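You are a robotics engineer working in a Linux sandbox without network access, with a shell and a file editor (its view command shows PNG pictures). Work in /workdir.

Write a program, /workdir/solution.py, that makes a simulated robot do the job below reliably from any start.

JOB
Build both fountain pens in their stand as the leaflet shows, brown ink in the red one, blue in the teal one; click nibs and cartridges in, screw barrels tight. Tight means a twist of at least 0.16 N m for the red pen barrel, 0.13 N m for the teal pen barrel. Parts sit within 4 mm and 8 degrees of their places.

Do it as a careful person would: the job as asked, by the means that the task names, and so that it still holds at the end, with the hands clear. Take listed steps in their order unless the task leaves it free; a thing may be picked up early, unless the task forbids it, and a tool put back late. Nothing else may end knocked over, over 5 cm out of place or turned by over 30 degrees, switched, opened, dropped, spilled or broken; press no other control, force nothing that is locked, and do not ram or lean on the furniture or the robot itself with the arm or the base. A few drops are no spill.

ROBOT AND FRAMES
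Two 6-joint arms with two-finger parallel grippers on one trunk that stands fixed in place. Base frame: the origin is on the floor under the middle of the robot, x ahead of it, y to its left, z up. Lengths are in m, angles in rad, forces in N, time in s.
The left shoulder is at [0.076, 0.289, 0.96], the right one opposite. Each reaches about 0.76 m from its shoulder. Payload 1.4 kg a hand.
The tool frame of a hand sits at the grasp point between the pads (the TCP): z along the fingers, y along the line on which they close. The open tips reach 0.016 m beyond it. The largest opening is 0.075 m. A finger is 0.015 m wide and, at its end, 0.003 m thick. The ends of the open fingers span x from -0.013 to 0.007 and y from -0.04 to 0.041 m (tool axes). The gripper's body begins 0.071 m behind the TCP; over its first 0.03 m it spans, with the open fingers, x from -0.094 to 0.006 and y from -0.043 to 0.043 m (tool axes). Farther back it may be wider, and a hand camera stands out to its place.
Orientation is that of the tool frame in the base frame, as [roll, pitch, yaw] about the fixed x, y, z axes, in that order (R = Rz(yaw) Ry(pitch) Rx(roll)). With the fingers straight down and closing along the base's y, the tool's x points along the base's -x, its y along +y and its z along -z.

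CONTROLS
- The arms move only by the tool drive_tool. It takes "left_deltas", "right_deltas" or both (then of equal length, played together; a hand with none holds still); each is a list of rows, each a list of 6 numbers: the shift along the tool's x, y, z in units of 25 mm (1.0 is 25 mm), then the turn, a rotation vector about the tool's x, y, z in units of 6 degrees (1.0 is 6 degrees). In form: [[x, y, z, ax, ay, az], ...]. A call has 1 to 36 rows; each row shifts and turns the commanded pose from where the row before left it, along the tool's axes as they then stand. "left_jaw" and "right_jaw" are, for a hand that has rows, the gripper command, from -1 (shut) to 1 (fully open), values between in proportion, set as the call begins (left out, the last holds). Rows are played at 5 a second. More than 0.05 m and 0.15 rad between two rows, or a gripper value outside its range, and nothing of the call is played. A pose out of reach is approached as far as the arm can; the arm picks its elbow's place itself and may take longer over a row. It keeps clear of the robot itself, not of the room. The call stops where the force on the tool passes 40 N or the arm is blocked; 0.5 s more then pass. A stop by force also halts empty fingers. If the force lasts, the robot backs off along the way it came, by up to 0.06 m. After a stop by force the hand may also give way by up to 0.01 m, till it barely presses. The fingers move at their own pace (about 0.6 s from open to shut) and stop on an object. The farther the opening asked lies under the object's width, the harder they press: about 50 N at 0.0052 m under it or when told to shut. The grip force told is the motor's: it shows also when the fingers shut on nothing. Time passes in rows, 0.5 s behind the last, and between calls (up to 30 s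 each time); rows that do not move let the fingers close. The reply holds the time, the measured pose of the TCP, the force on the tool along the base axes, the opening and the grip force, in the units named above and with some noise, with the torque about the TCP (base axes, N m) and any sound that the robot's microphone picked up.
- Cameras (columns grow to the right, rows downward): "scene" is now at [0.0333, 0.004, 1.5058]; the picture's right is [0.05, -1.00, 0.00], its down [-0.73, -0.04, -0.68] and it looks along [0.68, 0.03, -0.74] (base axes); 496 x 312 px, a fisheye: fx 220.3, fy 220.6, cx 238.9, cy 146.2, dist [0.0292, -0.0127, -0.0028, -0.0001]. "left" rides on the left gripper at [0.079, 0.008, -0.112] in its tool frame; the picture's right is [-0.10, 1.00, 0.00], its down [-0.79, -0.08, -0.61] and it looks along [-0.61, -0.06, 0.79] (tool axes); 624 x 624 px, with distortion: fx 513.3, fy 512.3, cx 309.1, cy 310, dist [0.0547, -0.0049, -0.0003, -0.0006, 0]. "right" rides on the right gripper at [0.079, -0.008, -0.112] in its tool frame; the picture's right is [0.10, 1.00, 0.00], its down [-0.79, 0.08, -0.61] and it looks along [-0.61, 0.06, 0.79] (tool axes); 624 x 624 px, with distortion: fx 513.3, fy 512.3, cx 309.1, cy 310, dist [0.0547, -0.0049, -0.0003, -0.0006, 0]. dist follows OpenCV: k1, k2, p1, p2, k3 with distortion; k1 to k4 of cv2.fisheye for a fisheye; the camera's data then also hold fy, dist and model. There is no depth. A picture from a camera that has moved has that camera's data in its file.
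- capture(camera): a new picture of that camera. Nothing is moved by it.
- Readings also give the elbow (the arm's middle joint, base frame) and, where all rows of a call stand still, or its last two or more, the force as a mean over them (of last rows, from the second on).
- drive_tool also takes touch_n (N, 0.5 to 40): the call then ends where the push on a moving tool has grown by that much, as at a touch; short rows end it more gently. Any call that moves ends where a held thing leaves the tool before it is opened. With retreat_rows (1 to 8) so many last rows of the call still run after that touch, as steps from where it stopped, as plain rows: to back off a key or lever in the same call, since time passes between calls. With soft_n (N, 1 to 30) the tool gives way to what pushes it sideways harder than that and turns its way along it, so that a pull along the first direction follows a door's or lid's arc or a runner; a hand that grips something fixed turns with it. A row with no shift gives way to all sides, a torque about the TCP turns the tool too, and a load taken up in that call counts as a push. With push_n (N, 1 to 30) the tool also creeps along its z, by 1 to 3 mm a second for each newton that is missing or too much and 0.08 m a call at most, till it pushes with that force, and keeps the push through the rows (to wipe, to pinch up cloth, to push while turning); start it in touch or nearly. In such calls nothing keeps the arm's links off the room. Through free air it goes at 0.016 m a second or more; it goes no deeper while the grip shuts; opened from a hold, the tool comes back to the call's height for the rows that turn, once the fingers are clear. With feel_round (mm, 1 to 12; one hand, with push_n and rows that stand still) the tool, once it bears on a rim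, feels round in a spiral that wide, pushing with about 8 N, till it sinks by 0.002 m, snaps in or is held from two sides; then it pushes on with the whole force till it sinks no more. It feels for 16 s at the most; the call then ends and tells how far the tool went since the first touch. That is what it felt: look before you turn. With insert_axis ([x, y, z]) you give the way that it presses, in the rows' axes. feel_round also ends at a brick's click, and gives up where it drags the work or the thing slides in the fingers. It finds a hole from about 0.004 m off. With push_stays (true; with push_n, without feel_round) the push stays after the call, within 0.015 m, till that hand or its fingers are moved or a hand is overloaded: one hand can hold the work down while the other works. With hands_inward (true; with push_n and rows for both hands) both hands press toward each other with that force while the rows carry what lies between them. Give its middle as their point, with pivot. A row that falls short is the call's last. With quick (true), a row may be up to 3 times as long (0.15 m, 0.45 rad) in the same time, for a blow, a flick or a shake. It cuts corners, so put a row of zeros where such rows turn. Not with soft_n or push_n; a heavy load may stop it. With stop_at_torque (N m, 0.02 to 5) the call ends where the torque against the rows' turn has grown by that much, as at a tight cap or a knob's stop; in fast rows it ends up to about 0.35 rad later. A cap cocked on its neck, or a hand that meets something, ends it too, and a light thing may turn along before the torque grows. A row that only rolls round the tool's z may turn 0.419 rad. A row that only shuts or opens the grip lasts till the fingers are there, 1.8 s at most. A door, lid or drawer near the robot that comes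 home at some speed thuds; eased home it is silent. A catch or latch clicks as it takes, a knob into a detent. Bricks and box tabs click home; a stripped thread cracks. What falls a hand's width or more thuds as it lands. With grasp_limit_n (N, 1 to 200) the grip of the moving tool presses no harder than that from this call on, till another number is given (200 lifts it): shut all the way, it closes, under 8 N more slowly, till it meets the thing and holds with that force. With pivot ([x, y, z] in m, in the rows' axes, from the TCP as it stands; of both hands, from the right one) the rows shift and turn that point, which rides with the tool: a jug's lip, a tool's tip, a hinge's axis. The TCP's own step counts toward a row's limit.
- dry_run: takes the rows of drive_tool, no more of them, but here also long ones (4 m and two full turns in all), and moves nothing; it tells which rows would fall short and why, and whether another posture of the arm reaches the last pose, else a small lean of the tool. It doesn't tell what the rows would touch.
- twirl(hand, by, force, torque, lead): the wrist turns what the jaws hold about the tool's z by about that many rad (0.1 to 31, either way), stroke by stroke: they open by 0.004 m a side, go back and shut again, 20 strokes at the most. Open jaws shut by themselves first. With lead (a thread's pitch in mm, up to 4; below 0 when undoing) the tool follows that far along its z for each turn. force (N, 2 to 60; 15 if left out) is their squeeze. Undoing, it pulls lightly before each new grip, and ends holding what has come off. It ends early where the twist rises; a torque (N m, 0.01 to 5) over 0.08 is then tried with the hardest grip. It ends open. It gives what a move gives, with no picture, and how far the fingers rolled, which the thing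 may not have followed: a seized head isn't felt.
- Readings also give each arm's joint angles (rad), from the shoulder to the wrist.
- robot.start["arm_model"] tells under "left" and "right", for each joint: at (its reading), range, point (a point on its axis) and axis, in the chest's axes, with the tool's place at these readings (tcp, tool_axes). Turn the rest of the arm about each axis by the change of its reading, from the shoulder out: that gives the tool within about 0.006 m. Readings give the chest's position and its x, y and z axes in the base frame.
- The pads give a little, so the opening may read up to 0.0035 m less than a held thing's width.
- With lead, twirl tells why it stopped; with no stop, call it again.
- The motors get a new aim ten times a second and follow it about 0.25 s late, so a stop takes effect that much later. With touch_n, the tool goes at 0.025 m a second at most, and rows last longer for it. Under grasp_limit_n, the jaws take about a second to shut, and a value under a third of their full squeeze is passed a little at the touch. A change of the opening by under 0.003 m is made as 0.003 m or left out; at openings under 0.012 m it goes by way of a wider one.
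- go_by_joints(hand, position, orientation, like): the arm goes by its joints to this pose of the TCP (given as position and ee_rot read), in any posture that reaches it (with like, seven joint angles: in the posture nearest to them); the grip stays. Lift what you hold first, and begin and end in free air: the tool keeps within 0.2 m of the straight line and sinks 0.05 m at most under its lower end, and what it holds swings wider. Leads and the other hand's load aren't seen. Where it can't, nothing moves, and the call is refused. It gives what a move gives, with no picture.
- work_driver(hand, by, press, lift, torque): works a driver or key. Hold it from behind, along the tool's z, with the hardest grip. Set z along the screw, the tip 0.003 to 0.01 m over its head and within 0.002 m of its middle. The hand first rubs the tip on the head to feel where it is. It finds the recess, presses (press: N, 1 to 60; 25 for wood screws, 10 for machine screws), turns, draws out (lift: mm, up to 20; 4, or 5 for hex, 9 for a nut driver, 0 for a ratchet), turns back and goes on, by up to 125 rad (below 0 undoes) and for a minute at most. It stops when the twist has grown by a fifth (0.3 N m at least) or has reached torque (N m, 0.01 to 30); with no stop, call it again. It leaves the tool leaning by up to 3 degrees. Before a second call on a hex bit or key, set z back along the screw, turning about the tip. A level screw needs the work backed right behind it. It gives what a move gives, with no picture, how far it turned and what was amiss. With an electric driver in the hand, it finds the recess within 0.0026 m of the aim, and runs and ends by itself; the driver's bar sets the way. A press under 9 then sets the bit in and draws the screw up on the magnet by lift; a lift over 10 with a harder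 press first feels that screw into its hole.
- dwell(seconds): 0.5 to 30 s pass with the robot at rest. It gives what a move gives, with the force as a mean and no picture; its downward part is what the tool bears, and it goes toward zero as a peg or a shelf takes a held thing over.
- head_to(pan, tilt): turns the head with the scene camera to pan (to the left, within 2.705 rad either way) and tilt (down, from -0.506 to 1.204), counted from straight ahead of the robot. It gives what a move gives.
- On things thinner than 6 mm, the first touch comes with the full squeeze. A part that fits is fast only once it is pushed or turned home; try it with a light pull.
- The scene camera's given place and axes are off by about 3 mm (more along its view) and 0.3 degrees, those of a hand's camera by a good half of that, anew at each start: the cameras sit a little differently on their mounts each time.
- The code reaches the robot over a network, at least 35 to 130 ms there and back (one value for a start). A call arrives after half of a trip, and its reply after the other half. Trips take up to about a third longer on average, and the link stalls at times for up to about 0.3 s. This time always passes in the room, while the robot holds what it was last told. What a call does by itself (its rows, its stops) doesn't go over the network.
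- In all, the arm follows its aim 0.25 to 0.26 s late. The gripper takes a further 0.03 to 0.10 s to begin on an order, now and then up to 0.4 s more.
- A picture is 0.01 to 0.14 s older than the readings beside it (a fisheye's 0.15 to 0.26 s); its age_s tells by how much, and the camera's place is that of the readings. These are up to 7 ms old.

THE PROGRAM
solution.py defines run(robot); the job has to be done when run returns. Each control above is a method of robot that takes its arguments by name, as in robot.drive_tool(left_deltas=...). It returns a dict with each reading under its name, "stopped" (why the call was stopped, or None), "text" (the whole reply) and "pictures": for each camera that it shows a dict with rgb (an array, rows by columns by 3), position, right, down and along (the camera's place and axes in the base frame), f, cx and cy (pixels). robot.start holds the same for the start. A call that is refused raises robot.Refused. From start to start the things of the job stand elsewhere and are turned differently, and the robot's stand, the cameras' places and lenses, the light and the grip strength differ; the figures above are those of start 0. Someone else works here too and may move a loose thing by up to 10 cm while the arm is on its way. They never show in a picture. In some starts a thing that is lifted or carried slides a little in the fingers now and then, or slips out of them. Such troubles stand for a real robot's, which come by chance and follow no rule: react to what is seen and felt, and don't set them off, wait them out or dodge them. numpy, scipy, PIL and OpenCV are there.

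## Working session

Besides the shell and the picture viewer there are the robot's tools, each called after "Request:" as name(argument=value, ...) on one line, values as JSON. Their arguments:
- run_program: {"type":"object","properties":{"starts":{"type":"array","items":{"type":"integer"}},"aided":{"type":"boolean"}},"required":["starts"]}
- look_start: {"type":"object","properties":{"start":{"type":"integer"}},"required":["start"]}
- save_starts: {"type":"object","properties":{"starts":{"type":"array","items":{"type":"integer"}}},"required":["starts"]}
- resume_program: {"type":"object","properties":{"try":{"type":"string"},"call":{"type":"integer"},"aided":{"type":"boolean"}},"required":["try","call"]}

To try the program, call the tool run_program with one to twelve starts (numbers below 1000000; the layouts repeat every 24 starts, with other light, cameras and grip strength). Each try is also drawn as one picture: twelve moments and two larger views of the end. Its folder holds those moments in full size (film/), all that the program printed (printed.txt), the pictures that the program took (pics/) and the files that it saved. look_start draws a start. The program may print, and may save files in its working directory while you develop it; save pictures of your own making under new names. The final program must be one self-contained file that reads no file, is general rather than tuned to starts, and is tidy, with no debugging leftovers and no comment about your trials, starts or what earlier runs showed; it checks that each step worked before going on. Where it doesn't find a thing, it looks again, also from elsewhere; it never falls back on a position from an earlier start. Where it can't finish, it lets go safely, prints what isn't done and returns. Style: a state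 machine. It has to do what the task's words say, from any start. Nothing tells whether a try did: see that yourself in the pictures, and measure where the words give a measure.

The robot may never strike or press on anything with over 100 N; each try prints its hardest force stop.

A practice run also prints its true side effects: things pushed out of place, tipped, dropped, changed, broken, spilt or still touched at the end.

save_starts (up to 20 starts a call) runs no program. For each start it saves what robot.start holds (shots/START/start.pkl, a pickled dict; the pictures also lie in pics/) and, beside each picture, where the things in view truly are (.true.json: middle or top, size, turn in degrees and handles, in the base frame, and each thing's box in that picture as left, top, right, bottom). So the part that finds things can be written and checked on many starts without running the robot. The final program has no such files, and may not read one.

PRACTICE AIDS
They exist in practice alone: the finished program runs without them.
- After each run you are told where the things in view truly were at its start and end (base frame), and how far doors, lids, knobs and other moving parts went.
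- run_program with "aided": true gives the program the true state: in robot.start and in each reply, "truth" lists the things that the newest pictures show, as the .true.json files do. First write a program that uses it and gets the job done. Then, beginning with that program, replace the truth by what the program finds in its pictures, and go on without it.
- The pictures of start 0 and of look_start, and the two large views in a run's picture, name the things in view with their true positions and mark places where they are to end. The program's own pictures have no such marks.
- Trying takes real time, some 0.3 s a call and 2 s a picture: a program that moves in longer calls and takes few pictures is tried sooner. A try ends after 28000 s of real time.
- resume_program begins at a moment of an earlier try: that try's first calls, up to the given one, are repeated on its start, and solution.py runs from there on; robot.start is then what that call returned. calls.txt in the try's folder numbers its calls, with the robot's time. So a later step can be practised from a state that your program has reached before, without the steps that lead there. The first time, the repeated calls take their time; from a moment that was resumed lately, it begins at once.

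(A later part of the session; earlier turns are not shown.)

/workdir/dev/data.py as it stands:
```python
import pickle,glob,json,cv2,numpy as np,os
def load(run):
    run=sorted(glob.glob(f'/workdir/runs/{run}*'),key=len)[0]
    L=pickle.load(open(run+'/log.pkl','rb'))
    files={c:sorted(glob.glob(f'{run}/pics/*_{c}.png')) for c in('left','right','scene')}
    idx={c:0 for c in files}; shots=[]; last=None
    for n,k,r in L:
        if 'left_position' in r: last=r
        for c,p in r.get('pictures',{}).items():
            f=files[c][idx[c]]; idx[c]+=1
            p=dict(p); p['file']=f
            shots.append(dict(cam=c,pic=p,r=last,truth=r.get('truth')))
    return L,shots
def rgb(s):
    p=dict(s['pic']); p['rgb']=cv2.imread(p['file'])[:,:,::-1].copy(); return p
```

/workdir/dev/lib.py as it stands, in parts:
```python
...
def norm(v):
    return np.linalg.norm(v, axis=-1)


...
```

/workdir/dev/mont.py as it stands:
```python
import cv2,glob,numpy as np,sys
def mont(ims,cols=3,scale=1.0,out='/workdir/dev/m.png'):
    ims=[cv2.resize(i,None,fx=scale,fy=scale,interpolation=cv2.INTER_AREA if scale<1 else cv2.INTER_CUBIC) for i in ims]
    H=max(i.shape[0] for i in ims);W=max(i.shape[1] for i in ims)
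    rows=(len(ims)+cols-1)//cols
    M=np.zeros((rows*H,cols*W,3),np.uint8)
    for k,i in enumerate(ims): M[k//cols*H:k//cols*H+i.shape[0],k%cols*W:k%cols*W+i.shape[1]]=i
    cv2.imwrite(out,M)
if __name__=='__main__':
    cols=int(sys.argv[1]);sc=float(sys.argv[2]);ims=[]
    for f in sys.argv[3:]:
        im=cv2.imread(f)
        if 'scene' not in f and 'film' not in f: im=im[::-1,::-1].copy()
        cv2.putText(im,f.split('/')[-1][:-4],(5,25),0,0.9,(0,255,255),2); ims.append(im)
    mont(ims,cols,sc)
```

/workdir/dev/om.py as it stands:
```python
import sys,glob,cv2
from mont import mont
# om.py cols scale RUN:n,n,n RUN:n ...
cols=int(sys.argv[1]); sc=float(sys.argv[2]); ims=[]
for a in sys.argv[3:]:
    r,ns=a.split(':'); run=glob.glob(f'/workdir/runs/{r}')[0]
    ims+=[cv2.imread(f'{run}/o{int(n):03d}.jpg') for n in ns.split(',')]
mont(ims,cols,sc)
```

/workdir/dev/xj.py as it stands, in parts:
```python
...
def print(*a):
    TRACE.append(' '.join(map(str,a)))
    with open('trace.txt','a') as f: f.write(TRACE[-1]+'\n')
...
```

View /workdir/dev/m.png

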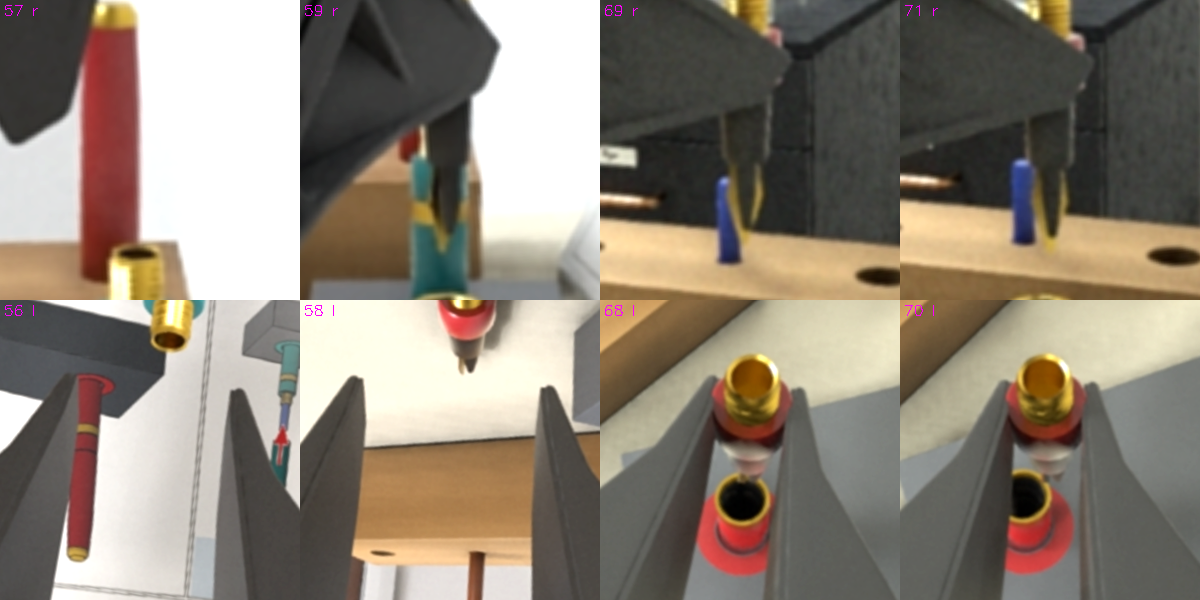

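```bash
cd /workdir/dev; cat src/f1_plan.py src/e_rig.py
```

```text
# ---------------------------------------------------------------------------------------------
# Keeping clear
# ---------------------------------------------------------------------------------------------

FINGER_WIRE = np.unique(np.vstack([piece.wire(0.02) for piece in FINGERS[1]]).round(5), axis=0)
BODY_WIRE = np.vstack([piece.wire(0.04) for piece in PALM + CAMERA_BODY])
HAND_BALLS = np.array([(0, 0, -5, 22), (-12, 0, -30, 35), (-15, 0, -68, 52), (-65, 0, -68, 52),
                       (-48, 0, -120, 44), (30, 0, -121, 22), (87, 0, -123, 32)]) * MM
LEVER_DOUBT = 0.035
ROBOT_PLATE = Convex(box_corners((-0.1, 0.168), (-0.5, 0.5), (0.77, 0.868)))


def arm_balls(arm, q, with_hand=False):
    """Balls around the forearm and the wrist, for true joint angles."""
    tool, points, axes = arm_chain(arm.hand, q)
    forearm = np.linspace(points[2], points[3], 6)
    motor = points[4] + np.outer([0, 0.04, 0.07], SIDE[arm.hand] * axes[4])
    hand = HAND_BALLS if with_hand else HAND_BALLS[:0]
    return arm.base @ np.vstack([forearm, motor, tool @ hand[:, :3]]), np.r_[[0.045] * 6, [0.036] * 3, hand[:, 3]]


def room_between(balls, others):
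    return (norm(balls[0][:, None] - others[0]) - balls[1][:, None] - others[1]).min(initial=1.0)


def arms_apart(world, hand, tools):
    """Whether the other arm, where it is, is well away from these poses of a hand."""
    arm, other = world.arms[hand], world.arms[OTHER[hand]]
    there = arm_balls(other, other.true_joints(other.q), True)
    return all(room_between(arm_balls(arm, q, True), there) > 0.04 for q in map(arm.joints_at, tools) if q is not None)


class Room:
    """What one hand has to keep clear of. Its fingers and its load may touch the things in `touching`, and come
    down to a `floor`. Even its aim, which lies `dip` lower while it presses, must stay off the robot's own plate."""

    def __init__(self, world, hand, touching=(), without_other_arm=False, floor=None, dip=0.0):
        self.world, self.hand, self.arm, self.floor, self.dip = world, hand, world.arms[hand], floor, dip
        carried = [thing for part in world.things if part.parent == hand for thing in world.family(part)]
        self.load = [(thing.shape, world.tool(hand).inv() @ world.pose(thing)) for thing in carried]
        self.solids = [(thing.shape, world.pose(thing), thing in touching)
                       for thing in world.things if thing not in carried]
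        self.solids += [(shape, pose, False) for shape, pose in world.scenery]
        balls = [(pose @ shape.balls()[0], shape.balls()[1], np.full(len(shape.balls()[1]), touch))
                 for shape, pose, touch in self.solids]
        self.other = (np.zeros((0, 3)), np.zeros(0))
        if not without_other_arm:
            other = world.arms[OTHER[hand]]
            self.other = arm_balls(other, other.true_joints(other.q), True)
        balls.append((*self.other, np.zeros(len(self.other[1]), bool)))
        self.centres, self.radii, self.touch = (np.concatenate(column) for column in zip(*balls))

    def clearance(self, tools, gap, load=None, most=0.06):
        """The least room around the hand at each pose, less an allowance far from the fingertips."""
        R, p = np.array([tool.R for tool in tools]), np.array([tool.p for tool in tools])
        fingers = FINGER_WIRE + [0, gap / 2, 0]
        own = np.vstack([fingers, fingers * [1, -1, 1], BODY_WIRE])
        points = own @ R.transpose(0, 2, 1) + p[:, None]
        if self.floor:
            points[:, own[:, 2] > -0.02, 2] = np.maximum(points[:, own[:, 2] > -0.02, 2], self.floor + 0.018)
        room = self.outside(points, LEVER_DOUBT * norm(own), False)

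        middle = p + R @ [0, 0, -0.09]
        near = norm(self.centres - np.clip(self.centres, middle.min(0), middle.max(0))) < 0.15 + most + self.radii
        if near.any():
            local = (self.centres[near] - p[:, None]) @ R
            size = self.radii[near] + LEVER_DOUBT * norm(local)
            for piece in PALM + CAMERA_BODY:
                room = np.minimum(room, (piece.distance(local) - size).min(1))
            local[..., 1] = np.abs(local[..., 1]) - gap / 2
            for piece in FINGERS[1]:
                room = np.minimum(room, (piece.distance(local) - size + self.touch[near]).min(1))

        for shape, pose in self.load if load is None else load:
            centres = (pose @ shape.balls()[0]) @ R.transpose(0, 2, 1) + p[:, None]
            room = np.minimum(room, self.outside(centres, shape.balls()[1], True))
        return np.minimum(room, most)

    def outside(self, points, radii, is_load):
        """For each set of balls, how far it is from the table, the big things and, for a load, the parts."""
        room = np.minimum(points[..., 2] - TABLE, ROBOT_PLATE.distance(points - self.dip * UP))
        for shape, pose, touch in self.solids:
            if not touch if is_load else isinstance(shape, Convex):
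                room = np.minimum(room, shape.distance(pose.inv() @ points))
        return (room - radii).min(1)

    def arm_clearance(self, q):
        """The room around the forearm and the wrist, for true joint angles."""
        centres, radii = arm_balls(self.arm, q)
        return min(self.outside(centres[None], radii, False)[0], room_between((centres, radii), self.other))

    def path_clearance(self, path, gap):
        """The room at each of these joint readings."""
        true = [self.arm.true_joints(q) for q in path]
        return np.minimum(self.clearance([self.arm.base @ forward(self.hand, q) for q in true], gap),
                          [self.arm_clearance(q) for q in true])


def joint_line(start, end, step=0.05):
    count = int(np.abs((end - start) * [1, 1, 1, 0.6, 0.6, 0.4]).sum() / step) + 1
    return list(np.linspace(start, end, count + 1)[1:])


def plan_route(room, goal, gap, margin=0.02):
    """Joint readings that lead to the goal readings with room to spare, or None."""
    world, hand = room.world, room.hand
    start = room.arm.q
    ends = [forward(hand, start), forward(hand, goal)]
    end_room = room.path_clearance([start, goal], gap)

    def free(a, b):
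        path = joint_line(a, b, 0.035)
        tools = [forward(hand, q) for q in path]
        allowed = margin
        for end, given in zip(ends, end_room):
            away = np.array([norm(tool.p - end.p) + 0.1 * norm(vec_of(tool.R.T @ end.R)) for tool in tools])
            allowed = np.minimum(allowed, given - MM + 0.15 * away)
        return (room.path_clearance(path, gap) >= allowed).all()

    def raised(end, height):
        return inverse(hand, end.shifted(height * UP + 0.4 * height * unit(arm_base(hand) - end.p) * [1, 1, 0]))

    def detours():
        yield []
        for height in (0.03, 0.06, 0.1, 0.15):
            a, b = (raised(end, height) for end in ends)
            yield from ([a], [b], [a, b])
        for _ in range(60):
            a, b = (inverse(hand, end.shifted(world.random.uniform([-0.08, -0.08, 0], [0.03, 0.08, 0.15])))
                    for end in ends)
            yield [a, b]
            yield [a, parked(hand), b]

    for vias in detours():
        corners = [start] + vias + [goal]
        legs = list(zip(corners, corners[1:]))
        if all(joint_margin(q) > 0.03 for q in vias) and all(free(a, b) for a, b in legs):
            return [q for a, b in legs for q in joint_line(a, b, 0.09)]
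    return None


def parked(hand):
    return inverse(hand, Pose(tool_axes(0, 10 * DEG), [0.27, 0.42 * SIDE[hand], 1.0]))


def ease(q):
    """Scores joint angles by their margin, and by how much farther the elbow could still stretch."""
    return -1.0 if q is None else min((joint_margin(q) - 0.07) / 0.16, (65 * (q[2] - JOINT_LOW[2]) ** 2 - 3) / 12)


def rate_poses(room, options, gap, load=None, need=3 * MM):
    """Scores lists of true tool poses by their worst joint margin and room: 0 is just fit, 1 is ample."""
    arm = room.arm
    scores = np.full(len(options), -np.inf)
    for i, tools in enumerate(options):
        if all(joint_margin(arm.joints_at(tool)) > 0 for tool in tools):
            scores[i] = min(ease(arm.read_joints(tool)) for tool in tools)
    fit = np.flatnonzero(scores > 0)
    if len(fit):
        clear = room.clearance([tool for i in fit for tool in options[i]], gap, load, most=0.03)
        scores[fit] = np.minimum(scores[fit], (clear.reshape(len(fit), -1).min(1) - need) / (10 * MM))
    for i in np.flatnonzero(scores > 0):
        scores[i] = min(scores[i], room.arm_clearance(arm.joints_at(options[i][0])) / 0.02)
    return np.where(scores > 0, np.minimum(scores, 1) + 0.05 * np.minimum(scores, 2), -np.inf)


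def viewpoints(world, hand, targets, merit, distances=(0.2, 0.25, 0.32, 0.4, 0.5), margin=0.02):
    """Tool poses from which the hand's camera sees the target points, the best first.
    `merit` rates the camera's line of sight."""
    middle = np.mean(targets, axis=0)
    mount = world.arms[hand].mount
    sight = mount.R @ unit([0, -0.22, 1])
    tools, scores = [], []
    for heading, tilt, distance in itertools.product(range(-135, 136, 15), (-10, 5, 20, 35, 48), distances):
        R = tool_axes(heading * DEG, tilt * DEG)
        tools.append(Pose(R, middle - R @ (mount.p + distance * sight)))
        scores.append(merit(R @ sight) - 4 * distance)
    scores = scores + 0.5 * rate_poses(Room(world, hand), [[tool] for tool in tools], FULL_GAP, need=margin)
    solids = world.solids(hand, without=hand)
    for i in np.argsort(-scores)[:40]:
        eye = tools[i] @ mount.p
        depth = cast_all(solids, eye, unit(targets - eye))[0]
        scores[i] += 10 - 3 * np.mean(depth < norm(targets - eye) - 0.02)
    return [tools[i] for i in np.argsort(-scores)[:40] if np.isfinite(scores[i])]
# ---------------------------------------------------------------------------------------------
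# Driving the arms
# ---------------------------------------------------------------------------------------------

STIFFNESS = np.array([80.0, 80.0, 80.0, 10.0, 10.0, 10.0])
FRICTION_BAND = np.array([0.35, 1.5, 1.0, 1.2, 0.92, 0.78]) * DEG
FRICTION_BIAS = np.array([0, -0.25, -0.2, 0, 0, 0]) * DEG
JOINT_SCATTER = np.array([0.06, 0.3, 0.4, 0.3, 0.1, 0.2]) * DEG
TRUST = np.array([0.5, 0.35, 0.3, 0.3, 0.5, 0.4])
FULL_GAP = 0.075
FULL_SQUEEZE = 200
REST_ROW = [0.0] * 6


class Trouble(Exception):
    """A step did not work out."""


def within_range(q):
    return np.clip(q, JOINT_LOW + 0.02, JOINT_HIGH - 0.01)


class Servo:
    """One arm's commanded joints. A joint moves only once its aim leads it by enough to beat its
    friction; that lead is learnt for both ways."""

    def __init__(self, hand, q):
        self.hand, self.aim = hand, q.copy()
        self.forth, self.back = FRICTION_BIAS + FRICTION_BAND, FRICTION_BIAS - FRICTION_BAND

    def load(self, q):
        """The friction of the shoulder and of the elbow grows with the weight on them."""
        _, points, axes = arm_chain(self.hand, q)
        lever = np.abs(np.cross(axes[1:3], points[4] - points[1:3])[:, 2])
        return np.r_[1, (lever + 0.04) / [0.39, 0.29], 1, 1, 1]

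    def lead(self, q, way=0):
        return self.load(q) * np.where(way > 0, self.forth, np.where(way < 0, self.back, (self.forth + self.back) / 2))

    def aims_along(self, q, path):
        """Aims that draw the joints from q through the path, and the way that each joint goes last."""
        lead, way, aims = self.aim - q, np.zeros(6), []
        for goal in path:
            moving = np.abs(goal - q) > 0.015 * DEG
            way = np.where(moving, np.sign(goal - q), way)
            wanted = np.where(moving, self.lead(goal, way), lead)
            if not aims and np.abs(wanted - lead).max() > 0.3 * DEG:
                aims.append(q + lead + 0.9 * (wanted - lead))
            q, lead = np.where(moving, goal, q), wanted
            aims.append(q + lead)
        return aims, way

    def learn(self, before, after, aim, way):
        stuck = np.abs(after - before) < 0.03 * DEG
        surprise = (aim - after + way * stuck * 0.04 * DEG - self.lead(after, way)) / self.load(after)
        change = np.abs(way) * np.clip(surprise, -DEG, DEG) * np.where(stuck, 0.7, TRUST)
        shared = np.clip(norm(after - before) / (8 * DEG), 0, 0.5)
        self.forth = self.forth + change * np.where(way > 0, 1, shared)
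        self.back = self.back + change * np.where(way < 0, 1, shared)
        width = np.clip(self.forth - self.back, 1.2 * FRICTION_BAND, 3.2 * FRICTION_BAND)
        self.forth, self.back = (np.where(way < 0, self.back + width, self.forth),
                                 np.where(way < 0, self.back, self.forth - width))

    def rows(self, aims):
        """The rows of drive_tool that lead through these aims."""
        rows = []
        for aim in aims:
            aim = within_range(aim)
            start, end = forward(self.hand, self.aim), forward(self.hand, aim)
            count = int(max(norm(end.p - start.p) / 0.035, np.abs(aim - self.aim).sum() / 0.14)) + 1
            for share in np.arange(1, count + 1) / count:
                end = forward(self.hand, self.aim + share * (aim - self.aim))
                step = start.inv() @ end
                rows.append(np.r_[step.p / 0.025, vec_of(step.R) / (6 * DEG)].tolist())
                start = end
            self.aim = aim
        return rows


class Rig:
    """The robot, kept in step with the filter."""

    def __init__(self, robot):
        self.robot = robot
        start = robot.start
        pictures = {hand: start["pictures"].get(hand) or robot.capture(camera=hand)["pictures"][hand] for hand in HANDS}
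        views = [View(hand, pictures[hand]) for hand in HANDS]
        self.world = World({view.camera: self.read_pose(start, view.camera).inv() @ view.given for view in views})
        self.reply = None
        self.sounds = ""
        self.take(start)
        for view in views:
            self.world.sight_fingers(view)
        self.servos = {hand: Servo(hand, self.joints(hand)) for hand in HANDS}
        for hand in HANDS:
            self.rest(hand)

    # Readings

    @staticmethod
    def read_pose(reply, hand):
        return Pose(Rotation.from_euler("xyz", reply[hand + "_ee_rot"]).as_matrix(), reply[hand + "_position"])

    def joints(self, hand):
        return self.world.arms[hand].q

    def gap(self, hand):
        return self.world.arms[hand].gap

    def force(self, hand):
        return np.array(self.reply[hand + "_ft_force"])

    def pressed(self, hand):
        """Whether the force on the tool is more than the joints' friction explains."""
        return self.force(hand)[2] > 8 or norm(self.force(hand)) > 14

    def twist_on(self, hand, line):
        """The torque on the tool about the z axis of a pose."""
        lever = self.world.tool(hand).p - line.p
        return (self.reply[hand + "_torque"] + np.cross(lever, self.force(hand))) @ line.axis

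    def take(self, reply):
        self.reply = reply
        self.sounds += str(reply.get("heard") or "")
        for hand in HANDS:
            self.take_joints(hand, np.delete(reply[hand + "_joint angles"], 2), self.read_pose(reply, hand))
            self.world.arms[hand].gap = reply[hand + "_finger_gap"]
        return reply

    def take_joints(self, hand, q, pose):
        """The joint angles are told coarsely; the tool's pose refines them."""
        tool = forward(hand, q)
        weight = np.array([6, 6, 6, 1, 1, 1])
        J = jacobian(hand, q, tool.p) * weight[:, None]
        left = np.r_[pose.p - tool.p, vec_of(pose.R @ tool.R.T)] * weight
        self.world.joints_read(hand, q + np.linalg.solve(J.T @ J + 0.1 * np.eye(6), J.T @ left))

    def picture(self, camera):
        view = View(camera, self.robot.capture(camera=camera)["pictures"][camera])
        if camera in HANDS:
            self.take_joints(camera, self.joints(camera), view.given @ self.world.arms[camera].mount.inv())
            self.world.sight_fingers(view)
        return view

    def head_picture(self, pan, tilt):
        self.take(self.robot.head_to(pan=pan, tilt=tilt))
        return self.picture("scene")

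    # Moves

    def send(self, hand, aims, gap=None, squeeze=FULL_SQUEEZE, wait=0, rest=1):
        """Plays the aims between rows of waiting and of rest; the fingers start for `gap` at once."""
        servo = self.servos[hand]
        rows = [REST_ROW] * wait + servo.rows(aims) + [REST_ROW] * rest
        options = {}
        if gap is not None:
            options = {hand + "_jaw": float(np.clip(2 * gap / FULL_GAP - 1, -1, 1)), "grasp_limit_n": squeeze}
        for first in range(0, len(rows), 36):
            reply = self.take(self.robot.drive_tool(**{hand + "_deltas": rows[first:first + 36]}, **options))
            if reply["stopped"]:
                servo.aim = self.joints(hand).copy()
                raise Trouble(f"the {hand} arm was stopped ({reply['stopped']})")

    def set_aim(self, hand, aim):
        """Sets the commanded joints outright, in free air. Rows lose a little of each step at full reach."""
        aim = within_range(aim)
        tool = forward(hand, aim)
        try:
            self.take(self.robot.go_by_joints(hand=hand, position=tool.p.tolist(), like=np.insert(aim, 2, 0).tolist(),
                                              orientation=Rotation.from_matrix(tool.R).as_euler("xyz").tolist()))
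            self.servos[hand].aim = aim
        except self.robot.Refused:
            self.send(hand, [aim])

    def rest(self, hand):
        """Puts each aim midway in its joint's friction, so that the joint stays put while others move."""
        self.set_aim(hand, self.joints(hand) + self.servos[hand].lead(self.joints(hand)))

    def follow(self, hand, path, free=True, **options):
        """Draws the joint readings through the path; in free air the friction is learnt on the way."""
        servo, before = self.servos[hand], self.joints(hand)
        aims, way = servo.aims_along(before, path)
        self.send(hand, aims, **options)
        if free and np.abs(self.joints(hand) - path[-1]).max() > 4 * DEG:
            self.relax(hand)
            raise Trouble(f"the {hand} arm does not follow")
        if free:
            self.rest(hand)
            servo.learn(before, self.joints(hand), aims[-1], way)

    def nudge(self, hand, step):
        """Moves joints by a small step in free air."""
        servo, before, way = self.servos[hand], self.joints(hand), np.sign(step)
        aim = before + step + servo.lead(before, way)
        self.set_aim(hand, aim)
        self.rest(hand)
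        servo.learn(before, self.joints(hand), aim, way)

    def readings_for(self, hand, tools):
        path = [self.world.arms[hand].read_joints(tool) for tool in tools]
        if any(joint_margin(q) < 0 for q in path):
            raise Trouble(f"the {hand} arm does not reach that far")
        return path

    def slide(self, hand, goal, **options):
        """Goes straight to a true tool pose."""
        start = self.world.tool(hand)
        count = int(max(norm(goal.p - start.p), 0.1 * norm(vec_of(start.R.T @ goal.R))) / 0.008) + 1
        tools = [start.toward(goal, (i + 1) / count) for i in range(count)]
        self.follow(hand, self.readings_for(hand, tools), **options)

    def travel(self, hand, goal, **options):
        """Goes round everything to a true tool pose; False if there is no way."""
        q = self.world.arms[hand].read_joints(goal)
        gap = max(self.gap(hand), options.get("gap") or 0)
        route = plan_route(Room(self.world, hand), q, gap) if joint_margin(q) > 0 else None
        if route:
            self.follow(hand, route, **options)
        return bool(route)

    def park(self, hand):
        goal = self.world.arms[hand].tool(parked(hand))
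        if norm(self.world.tool(hand).p - goal.p) > 0.04 and not self.travel(hand, goal):
            raise Trouble(f"the {hand} arm has no free way back")

    def miss(self, hand, goal, point):
        """The shift of a point in the tool's frame, and the turn, that are left to the goal."""
        tool = self.world.tool(hand)
        return goal @ point - tool @ point, vec_of(goal.R @ tool.R.T)

    def settle(self, hand, goal, tolerance, point=(0, 0, 0), slack=(UP, 1.0), turn=2 * DEG, tries=6):
        """Brings a point of the tool to its place in the goal pose, and tells how far off it stays. Along the
        direction in `slack` it may be that many times further off, and it may be turned by `turn`.
        Each joint that moves adds its own scatter, so as few move as will do."""
        direction, times = slack
        weight = np.diag([1, 1, 1] + [tolerance / turn] * 3)
        weight[:3, :3] -= (1 - 1 / times) * np.outer(direction, direction)
        for attempt in range(tries + 1):
            wanted = weight @ np.concatenate(self.miss(hand, goal, point))
            off = max(norm(np.cross(wanted[:3], direction)), abs(wanted[:3] @ direction), norm(wanted[3:]))
            if off < tolerance * (1 + 0.07 * attempt) or attempt == tries or (attempt and self.pressed(hand)):
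                return off
            J = weight @ jacobian(hand, self.world.arms[hand].true_joints(self.joints(hand)), self.world.tool(hand) @ point)
            used = np.array(list(itertools.product((0, 1), repeat=6))[1:])
            normal = J.T @ J * used[:, None] * used[..., None] + 1e-6 * np.eye(6)
            steps = np.linalg.solve(normal, (J.T @ wanted * used)[..., None])[..., 0]
            cost = norm(steps @ J.T - wanted) ** 2 + used @ (norm(J.T) * JOINT_SCATTER) ** 2
            self.nudge(hand, steps[cost.argmin()] * used[cost.argmin()])

    def on_shoulder_arc(self, hand, tool, height):
        """The pose that the shoulder alone takes a tool pose to, this much higher up. With only one joint
        moving, friction cannot bend the tool's path."""
        _, points, axes = arm_chain(hand, self.world.arms[hand].true_joints(self.joints(hand)))
        shoulder, axis = self.world.arms[hand].base @ points[1], self.world.arms[hand].base.R @ axes[1]
        return tool.turned(rot_vec(axis * height / np.cross(axis, tool.p - shoulder)[2]), shoulder)

    def swing(self, hand, height):
        """Raises or lowers the tool by the shoulder alone."""
        q, tool = self.joints(hand), forward(hand, self.joints(hand))
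        step = np.eye(6)[1] * height / jacobian(hand, q, tool.p)[2, 1]
        self.follow(hand, [q + share * step for share in np.linspace(0.2, 1, 5)], free=False)

    def jaw(self, hand, gap, squeeze=FULL_SQUEEZE):
        self.send(hand, [], gap, squeeze, rest=2 if squeeze == FULL_SQUEEZE else 6)

    def relax(self, hand):
        """Takes the strain out of the arm, so that it does not jump when the fingers open."""
        self.send(hand, [self.joints(hand) + self.servos[hand].lead(self.joints(hand))])

    def load_lead(self, hand, q, point, force):
        """How far the aims must lead for the tool to bear with a force on a point of it."""
        true = self.world.arms[hand].true_joints(q)
        return jacobian(hand, true, forward(hand, true) @ point)[:3].T @ force / STIFFNESS

    def bearing_aim(self, hand, goal, point, force):
        """The aim at which the tool, stopped at the goal on its way down, bears on a point with this force."""
        q, above = self.readings_for(hand, [goal, goal.shifted(5 * MM * UP)])
        return q + self.servos[hand].lead(q, np.sign(q - above) * np.any(force)) + self.load_lead(hand, q, point, force)
```

```bash
cd /workdir/dev; cat st.py; ls ../runs/029_start17/pics | grep png | wc -l; ls ../runs/029_start17/pics | grep png | head -80 | tr '\n' ' '
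```

```text
"""state(run,n) -> world, bench, view, as before look n; truth(run,n)"""
import os,pickle,functools,glob
os.environ['OMP_NUM_THREADS']='1'
from lib import *
import data
np.set_printoptions(precision=2,suppress=True,linewidth=170)
@functools.lru_cache(4)
def _load(run):
    f=f'/workdir/runs/{run}/states.pkl'
    return pickle.load(open(f,'rb')),data.load(run)
def count(run): return sorted(n for n,s in _load(run)[0].items() if 'pic' in s)
def state(run,n):
    S,(L,shots)=_load(run); s=S[n]
    w=World({h:Pose(*a[4]) for h,a in s['arms'].items()}); b=Bench(w); w.cov=s['cov'].copy()
    for h,(v,q,lash,gap,m,k) in s['arms'].items():
        a=w.arms[h]; a.set(v.copy()); a.q=q; a.lash=lash; a.gap=gap; a.mount_known=k
    N={p.name:p for p in b.parts}; N.update(stand=b.stand,holder0=b.holders[0],holder1=b.holders[1],peg0=Thing('peg',PEG),peg1=Thing('peg',PEG))
    for p in b.parts:
        p.slot=s['slots'][p.name]; p.done,p.clicked,p.troubles,i=s['parts'][p.name]; p.holder=None if i is None else b.holders[i]
    for name,parent,loc,piv,slot in s['things']:
        t=N[name]; t.parent=N.get(parent,parent); t.local=Pose(*loc); t.pivot=piv; t.slot=slot; w.things.append(t)
    w.scenery=[(LEAFLET,Pose(*p)) for p in s['scenery']]
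    b.N=N; b.part=N.get(s['part']); b.call=s['call']
    if 'pic' not in s: return w,b,None
    sh=shots[s['pic']]; v=View(sh['cam'],data.rgb(sh)); b.shot=sh
    sc=[x for x in shots[:s['pic']] if x['cam']=='scene']; b.overview=View('scene',data.rgb(sc[-1]))
    return w,b,v
TN={'cap':'desk pen cap','nib section':'nib section','cartridge':'ink cartridge','barrel':'pen barrel'}
def truth(run,n,name):
    """latest truth of a part or 'pen stand' at look n: centre, yaw, tilt, age in pictures"""
    S,(L,shots)=_load(run); i=S[n]['pic']
    c,_,k=name.partition(' '); name=c+' '+TN[k] if k in TN else name
    for j in range(i,-1,-1):
        for t in shots[j]['truth'] or []:
            if t['name']==name: return np.array(t['centre']),t['yaw'],t['tilt'],i-j
def overlay(w,v,label=''):
    im=np.clip(v.image[:,:,::-1],0,255).astype(np.uint8).copy(); e=w.edges(v,w.things)
    if len(e):
        sh,f=v.find_edges(e,2.0)
        for u,d,k in zip(e.uv,sh,f): cv2.circle(im,tuple(np.round(u*8).astype(int)),6,(0,255,0) if k and abs(d)<1.3 else (255,0,255),-1,cv2.LINE_AA,3)
    im=im[::-1,::-1].copy(); cv2.putText(im,label,(5,25),0,0.8,(0,255,255),2); return im
class Replay(Job):
    def __init__(s,w,b,v):
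        s.world=w; s.bench=b; s.part=b.part; s.last_seen={}
        s.rig=type('R',(),dict(gap=lambda _,h:w.arms[h].gap,picture=lambda _,h:v))()
def relook(run,n):
    w,b,v=state(run,n); j=Replay(w,b,v); return w,b,v,j.look(v.camera)
185
000_left.png 000_right.png 000_scene.png 010_scene.png 015_left.png 019_left.png 022_left.png 047_scene.png 052_left.png 056_left.png 059_left.png 063_left.png 067_left.png 071_right.png 079_left.png 080_right.png 092_right.png 097_left.png 098_right.png 1000_left.png 1009_left.png 1015_left.png 1023_left.png 102_left.png 1036_left.png 1037_right.png 105_left.png 111_left.png 114_left.png 120_left.png 124_right.png 140_left.png 141_right.png 147_right.png 151_left.png 152_right.png 157_left.png 160_left.png 164_left.png 170_left.png 175_left.png 179_right.png 186_left.png 187_right.png 201_scene.png 205_left.png 215_left.png 218_left.png 222_left.png 227_left.png 233_left.png 238_left.png 242_right.png 259_left.png 260_right.png 280_right.png 284_left.png 285_right.png 289_left.png 292_left.png 295_left.png 311_left.png 312_right.png 318_left.png 321_left.png 324_left.png 328_left.png 333_left.png 336_right.png 349_left.png 350_right.png 363_scene.png 367_left.png 370_right.png 384_left.png 385_right.png 395_scene.png 399_left.png 402_right.png 407_left.png 
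```

```bash
cd /workdir/dev; cat data.py; cat cl.py; sed -n '/pick brown/,$p' ../runs/029_start3/trace.txt | head -32 | cut -c1-200
```

```text
import pickle,glob,json,cv2,numpy as np,os
def load(run):
    run=sorted(glob.glob(f'/workdir/runs/{run}*'),key=len)[0]
    L=pickle.load(open(run+'/log.pkl','rb'))
    files={c:sorted(glob.glob(f'{run}/pics/*_{c}.png')) for c in('left','right','scene')}
    idx={c:0 for c in files}; shots=[]; last=None
    for n,k,r in L:
        if 'left_position' in r: last=r
        for c,p in r.get('pictures',{}).items():
            f=files[c][idx[c]]; idx[c]+=1
            p=dict(p); p['file']=f
            shots.append(dict(cam=c,pic=p,r=last,truth=r.get('truth')))
    return L,shots
def rgb(s):
    p=dict(s['pic']); p['rgb']=cv2.imread(p['file'])[:,:,::-1].copy(); return p
"""cl.py RUN a b [hand]: compact list of calls"""
import sys,data,numpy as np
np.set_printoptions(precision=1,suppress=True,linewidth=170)
L,_=data.load(sys.argv[1]); L=[l for l in L if l[0]!='note']
for i in range(int(sys.argv[2]),min(len(L),int(sys.argv[3])+1)):
    n,k,r=L[i]
    if n=='capture': print(i,'cap',k['camera']); continue
    h='left' if 'left_deltas' in k or k.get('hand')=='left' else 'right'
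    if len(sys.argv)>4 and h!=sys.argv[4]: continue
    t=r['text']; note=t[:t.find('t:')].strip()[:110] if len(sys.argv)>5 or 'reach' in t or 'short' in t or r.get('stopped') else ''
    print(i,n[:5],h[0],len(k.get(h+'_deltas',[])),'q',np.degrees(np.delete(r[h+'_joint angles'],2)),'p',(np.array(r[h+'_position'])*1e3).round(),'F',np.array(r[h+'_ft_force']).round(),'g%.1f'%(r[h+'_finger_gap']*1e3),r.get('heard') or '',note)
== pick brown cartridge  call 400 t 556 cpu 33
  look 77 l d [-0.8  0.6 -0.4] teabar:73 hol:39 brocar:0
  look 78 l d [-0.4  0.8  0.6] teabar:88 hol:42 brocar:0
brown cartridge: the brown cartridge is not to be seen before the fingers
== recover brown cartridge  call 409 t 584 cpu 35
== survey brown cartridge  call 412 t 589 cpu 35
== pick brown cartridge  call 417 t 602 cpu 35
  look 79 l d [-0.1  1.  -0.3] teabar:82 hol:98 brocar:94
  look 80 l d [-0.2  0.7  0.5] teabar:80 brocar:76 hol:96
  look 81 l d [-0.1  0.7  0.5] teabar:82 brocar:80 hol:98
  look 82 l d [-0.5  1.1 -1. ] teabar:82 hol:100 brocar:90
== insert brown cartridge  call 438 t 632 cpu 37
  look 83 l d [-0.3  0.5  0.7] sta:100 rednib:69 teanib:85 blucar:100 brocar:45 teacap:91 redcap:100 hol:100
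brown cartridge: the right arm does not follow
== recover brown cartridge  call 445 t 657 cpu 40
== survey brown cartridge  call 447 t 661 cpu 40
brown cartridge: the right arm does not follow
== recover brown cartridge  call 451 t 668 cpu 40
== survey brown cartridge  call 453 t 671 cpu 40
brown cartridge: the right arm does not follow
== recover brown cartridge  call 457 t 681 cpu 40
== survey brown cartridge  call 457 t 681 cpu 40
brown cartridge: the right arm does not follow
== recover brown cartridge  call 462 t 687 cpu 40
== survey brown cartridge  call 462 t 687 cpu 40
brown cartridge: the right arm does not follow
== recover brown cartridge  call 466 t 696 cpu 40
== survey brown cartridge  call 466 t 696 cpu 40
brown cartridge: the right arm does not follow
== recover brown cartridge  call 470 t 710 cpu 40
== survey brown cartridge  call 470 t 710 cpu 40
brown cartridge: the right arm does not follow
```

```bash
cd /workdir/dev; sed -i "s|files={c:sorted(glob.glob(f'{run}/pics/\*_{c}.png'))|files={c:sorted(glob.glob(f'{run}/pics/*_{c}.png'),key=lambda f:int(os.path.basename(f).split('_')[0]))|" data.py; python3 cl.py 029_start3 438 458 | cut -c1-200; python3 om.py 3 0.6 029_start3:77,78,83
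```

```text
438 cap left
439 drive l 36 q [ 36.4  21.8  97.2  52.7  71.9 -73.2] p [363.  63. 894.] F [ 6. -4.  1.] g6.0  
440 drive l 6 q [ 32.5  16.2 105.5  52.7  68.2 -87.5] p [348.  92. 892.] F [ 6. -4.  1.] g6.0  
441 go_by l 0 q [ 32.6  16.3 105.6  52.7  68.2 -87.8] p [348.  91. 891.] F [-0. -0. -0.] g6.0  
442 cap left
443 drive r 36 q [ 75.4  -2.7  96.6  79.8 127.   62.7] p [ 192.  -64. 1036.] F [ 2. -4. -3.] g74.7  
444 drive r 20 q [ 97.6  -2.   95.2  80.7 136.   81.8] p [ 112.  -15. 1050.] F [ 4. -4. -4.] g74.7  
445 drive r 8 q [ 97.6  -1.7  89.2  86.3 136.2  82.4] p [ 113.  -18. 1075.] F [ 3. -4. -4.] g74.7  
446 drive l 2 q [ 32.6  16.3 105.5  52.8  68.2 -87.8] p [348.  91. 891.] F [ 1.  0. -0.] g6.0  
447 drive l 9 q [ 32.3  13.9  97.3  63.9  68.3 -88. ] p [348.  94. 940.] F [-0. -1. -4.] g6.0  
448 drive r 36 q [ 97.6  -1.7  89.1  86.7 136.2  82.4] p [ 114.  -19. 1075.] F [ 1. -2. -4.] g74.7  
449 drive r 12 q [ 98.2 -32.4 119.7  79.7 137.   80.1] p [ 128. -126. 1039.] F [1. 2. 4.] g74.7  
450 drive r 36 q [ 99.  -15.4 106.9  80.3 136.8  82.8] p [ 115.  -66. 1050.] F [ 5. -3. -4.] g74.7  
451 drive r 7 q [ 99.  -15.4 106.8  80.5 136.8  82.9] p [ 115.  -67. 1050.] F [ 4. -2. -4.] g74.7  
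452 drive l 2 q [ 32.3  13.9  97.2  63.8  68.2 -87.9] p [348.  93. 940.] F [-0. -1. -1.] g6.0  
453 drive l 9 q [ 32.1  13.8  87.   75.   68.2 -88.1] p [347.  96. 986.] F [-6.  1. -3.] g6.0  
454 drive r 36 q [ 99.1 -15.2 106.5  80.5 136.8  82.9] p [ 115.  -66. 1051.] F [ 4. -3. -4.] g74.7  
455 drive r 14 q [ 84.8 -59.4 134.1  73.8 131.   61.7] p [ 150. -194. 1014.] F [-3.  1.  3.] g74.7  
456 drive r 36 q [109.7 -20.3 116.2  86.4 141.   97.2] p [  97. -100. 1030.] F [ 4. -3. -4.] g74.7  
457 drive r 8 q [119.8 -22.  121.   83.4 148.7 105.4] p [  77.  -88. 1029.] F [-2.  3.  3.] g74.7  
458 drive r 36 q [119.8 -13.1 113.5  83.4 149.1 105.3] p [  60.  -57. 1036.] F [ 6. -4. -4.] g74.7  
```

View /workdir/runs/029_start3/film.png

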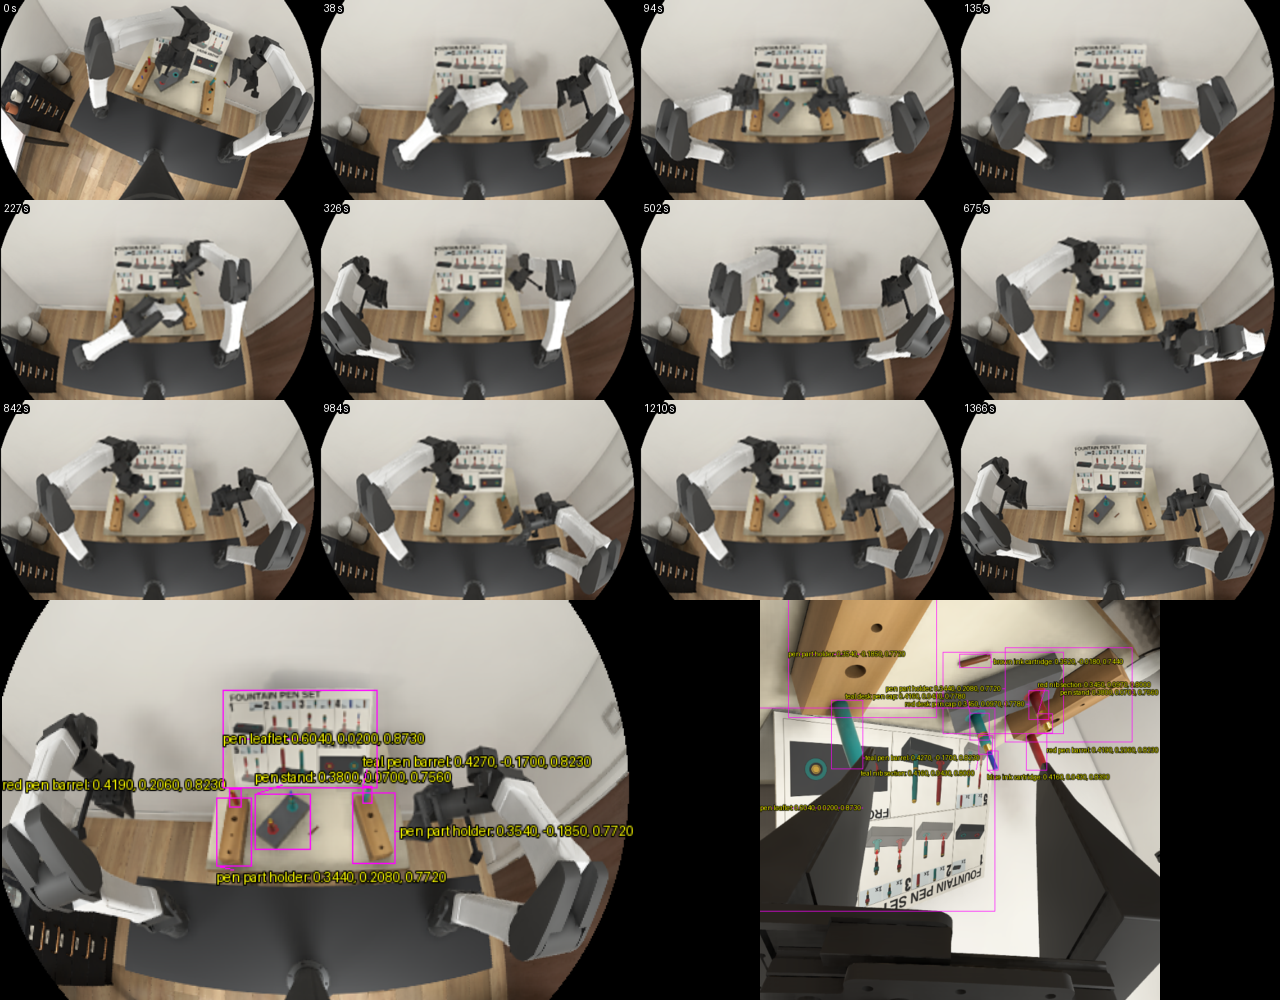

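```bash
cd /workdir/dev; cat > mv.py <<'E'
"""mv.py RUN : when did things move (truth), by call"""
import sys,data,numpy as np
L,_=data.load(sys.argv[1]); L=[l for l in L if l[0]!='note']; last={}
words=sys.argv[2:] or ['holder','stand','leaflet']
for i,(n,k,r) in enumerate(L):
    for t in r.get('truth') or []:
        if not any(w in t['name'] for w in words): continue
        key=t['name']+('L' if t['centre'][1]>0.05 else 'R')*('holder' in t['name']); c=np.array(t['centre'])*1000
        if key in last and (np.linalg.norm(c-last[key][0])>1.9 or abs(t['yaw']-last[key][1])>1.5 and 'holder' in key): print(key,'calls',last[key][2],i,last[key][0],last[key][1],'->',c,t['yaw'],t['tilt'])
        last[key]=(c,t['yaw'],i)
E
for s in 0 17 3 7; do echo $s; python3 mv.py 029_start$s; done; python3 - <<'E'
import data
L,_=data.load('029_start3'); print(L[444][2]['text'][:300]); print({k:v for k,v in L[444][2].items() if k not in('text','truth') and not k.startswith(('left','right'))})
E
sed -n '/pick teal nib/,$p' ../runs/029_start7/trace.txt | head -22 | cut -c1-200;  sed -n '/press teal nib/,$p' ../runs/029_start0/trace.txt | head -16 | cut -c1-200
```

```text
0
17
pen stand calls 620 621 [543.  92. 756.] 78.0 -> [544.  92. 758.] 78.0 3
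pen stand calls 622 623 [544.  92. 758.] 78.0 -> [543.  92. 756.] 78.0 0
3
pen part holderR calls 159 160 [ 352. -175.  772.] 6.0 -> [ 354. -185.  772.] 11.0 0
7
t: 656.0
left_position: [0.3485, 0.0912, 0.8914]
left_ee_rot: [3.054, 0.382, 1.007]
left_ft_force: [-0.1, 0.3, -0.5]
left_torque: [0.02, -0.04, -0.01]
left_finger_gap: 0.006
left_grasp_force: 53.7
left_joint angles: [0.567, 0.284, 0.0, 1.841, 0.922, 1.19, -1.532]
left_elbow: [0.1388, 0.2488, 1.213]

{'stopped': None, 't': 656.0, 'chest position': [0.0001, -0.0001, 0.9599], 'chest axes': [[1.0, 0.0, 0.0], [0.0, 1.0, 0.0], [0.0, 0.0, 1.0]], 'head pan, tilt': [-0.002, 1.002], 'pictures': {}}
== pick teal nib section  call 99 t 127 cpu 11
  look 23 l d [2.3 1.6 0.5] redbar:0 hol:100
  look 24 l d [ 0.8  0.3 -2. ] redbar:71 hol:100
  look 25 l d [ 0.8  0.2 -1.5] teanib:45 redbar:86
teal nib section: the teal nib section is not to be seen before the fingers
== recover teal nib section  call 109 t 153 cpu 12
== survey teal nib section  call 115 t 162 cpu 12
teal nib section: the left arm has no free way back
== recover teal nib section  call 117 t 169 cpu 13
== survey teal nib section  call 119 t 171 cpu 13
teal nib section: the left arm has no free way back
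== recover teal nib section  call 119 t 171 cpu 13
== survey teal nib section  call 121 t 173 cpu 13
teal nib section: the left arm has no free way back
== recover teal nib section  call 121 t 173 cpu 13
== survey teal nib section  call 123 t 175 cpu 13
teal nib section: the left arm has no free way back
== recover teal nib section  call 123 t 175 cpu 13
== survey teal nib section  call 125 t 178 cpu 13
teal nib section: the left arm has no free way back
== recover teal nib section  call 125 t 178 cpu 13
== survey teal nib section  call 127 t 180 cpu 13
== press teal nib section  call 250 t 363 cpu 21
  look 55 r d [-1.2 -0.  -0.5] sta:84 teanib:22 rednib:81 teacap:77 redcap:86
  look 56 r d [-0.8 -0.8  0.2] sta:92 teanib:13 rednib:73 teacap:78 redcap:95
teal nib section: the teal nib section is not to be seen before the fingers
== recover teal nib section  call 259 t 386 cpu 22
== survey teal nib section  call 262 t 391 cpu 22
== check teal nib section  call 267 t 401 cpu 22
  look 57 r d [-0.3 -0.2 -0.5] sta:96 teanib:22 teabar:73 teacap:73 rednib:72 redcap:90 redbar:86 blucar:100
  look 58 l d [-1.7 -1.   0.7] rednib:90 teabar:95 sta:77 teanib:19 teacap:41 hol:74 brocar:100
teal nib section: it is not in its place
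== recover teal nib section  call 275 t 423 cpu 23
== survey teal nib section  call 281 t 432 cpu 23
== find teal nib section  call 289 t 453 cpu 24
  look 59 r d [-0.6 -0.4 -0.1] sta:94 teacap:54 rednib:88 redbar:97 redcap:88
== check teal nib section  call 296 t 465 cpu 24
  look 60 r d [-0.2 -0.1 -0. ] sta:96 teanib:95 rednib:84 redbar:97 teacap:93 redcap:92
```

```bash
cd /workdir/dev; python3 cl.py 029_start3 117 162 | grep -v go_by | cut -c1-130; python3 om.py 4 0.55 029_start3:27,28,32,33 029_start7:23,24,25 029_start0:54,55,56,57,58
```

```text
117 cap left
118 drive l 36 q [ 57.3  35.9  84.2  64.7 126.9 -50.8] p [368.  54. 919.] F [0. 0. 2.] g15.0  
119 drive l 23 q [ 60.8  54.4  80.2  61.9 150.7 -67.8] p [400.  30. 874.] F [-3.  6.  1.] g15.0  
121 cap left
122 drive r 35 q [ 11.6  39.2  73.1  69.3  41.8 -93.5] p [ 465. -120.  910.] F [-7. -2. -0.] g75.0  
124 cap right
141 cap left
142 cap right
159 drive l 7 q [ 61.5  64.1  80.4  61.7 165.1 -59. ] p [397.  36. 848.] F [-0.  4.  3.] g15.0  
160 drive l 14 q [ 61.8  76.3  61.6  85.4 165.  -39.8] p [397.  28. 839.] F [ 1. 10.  7.] g15.0  
161 cap right
162 drive l 6 q [ 61.2  72.3  64.5  86.7 165.5 -40.9] p [399.  32. 862.] F [ 1. -8. -4.] g15.0  
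```

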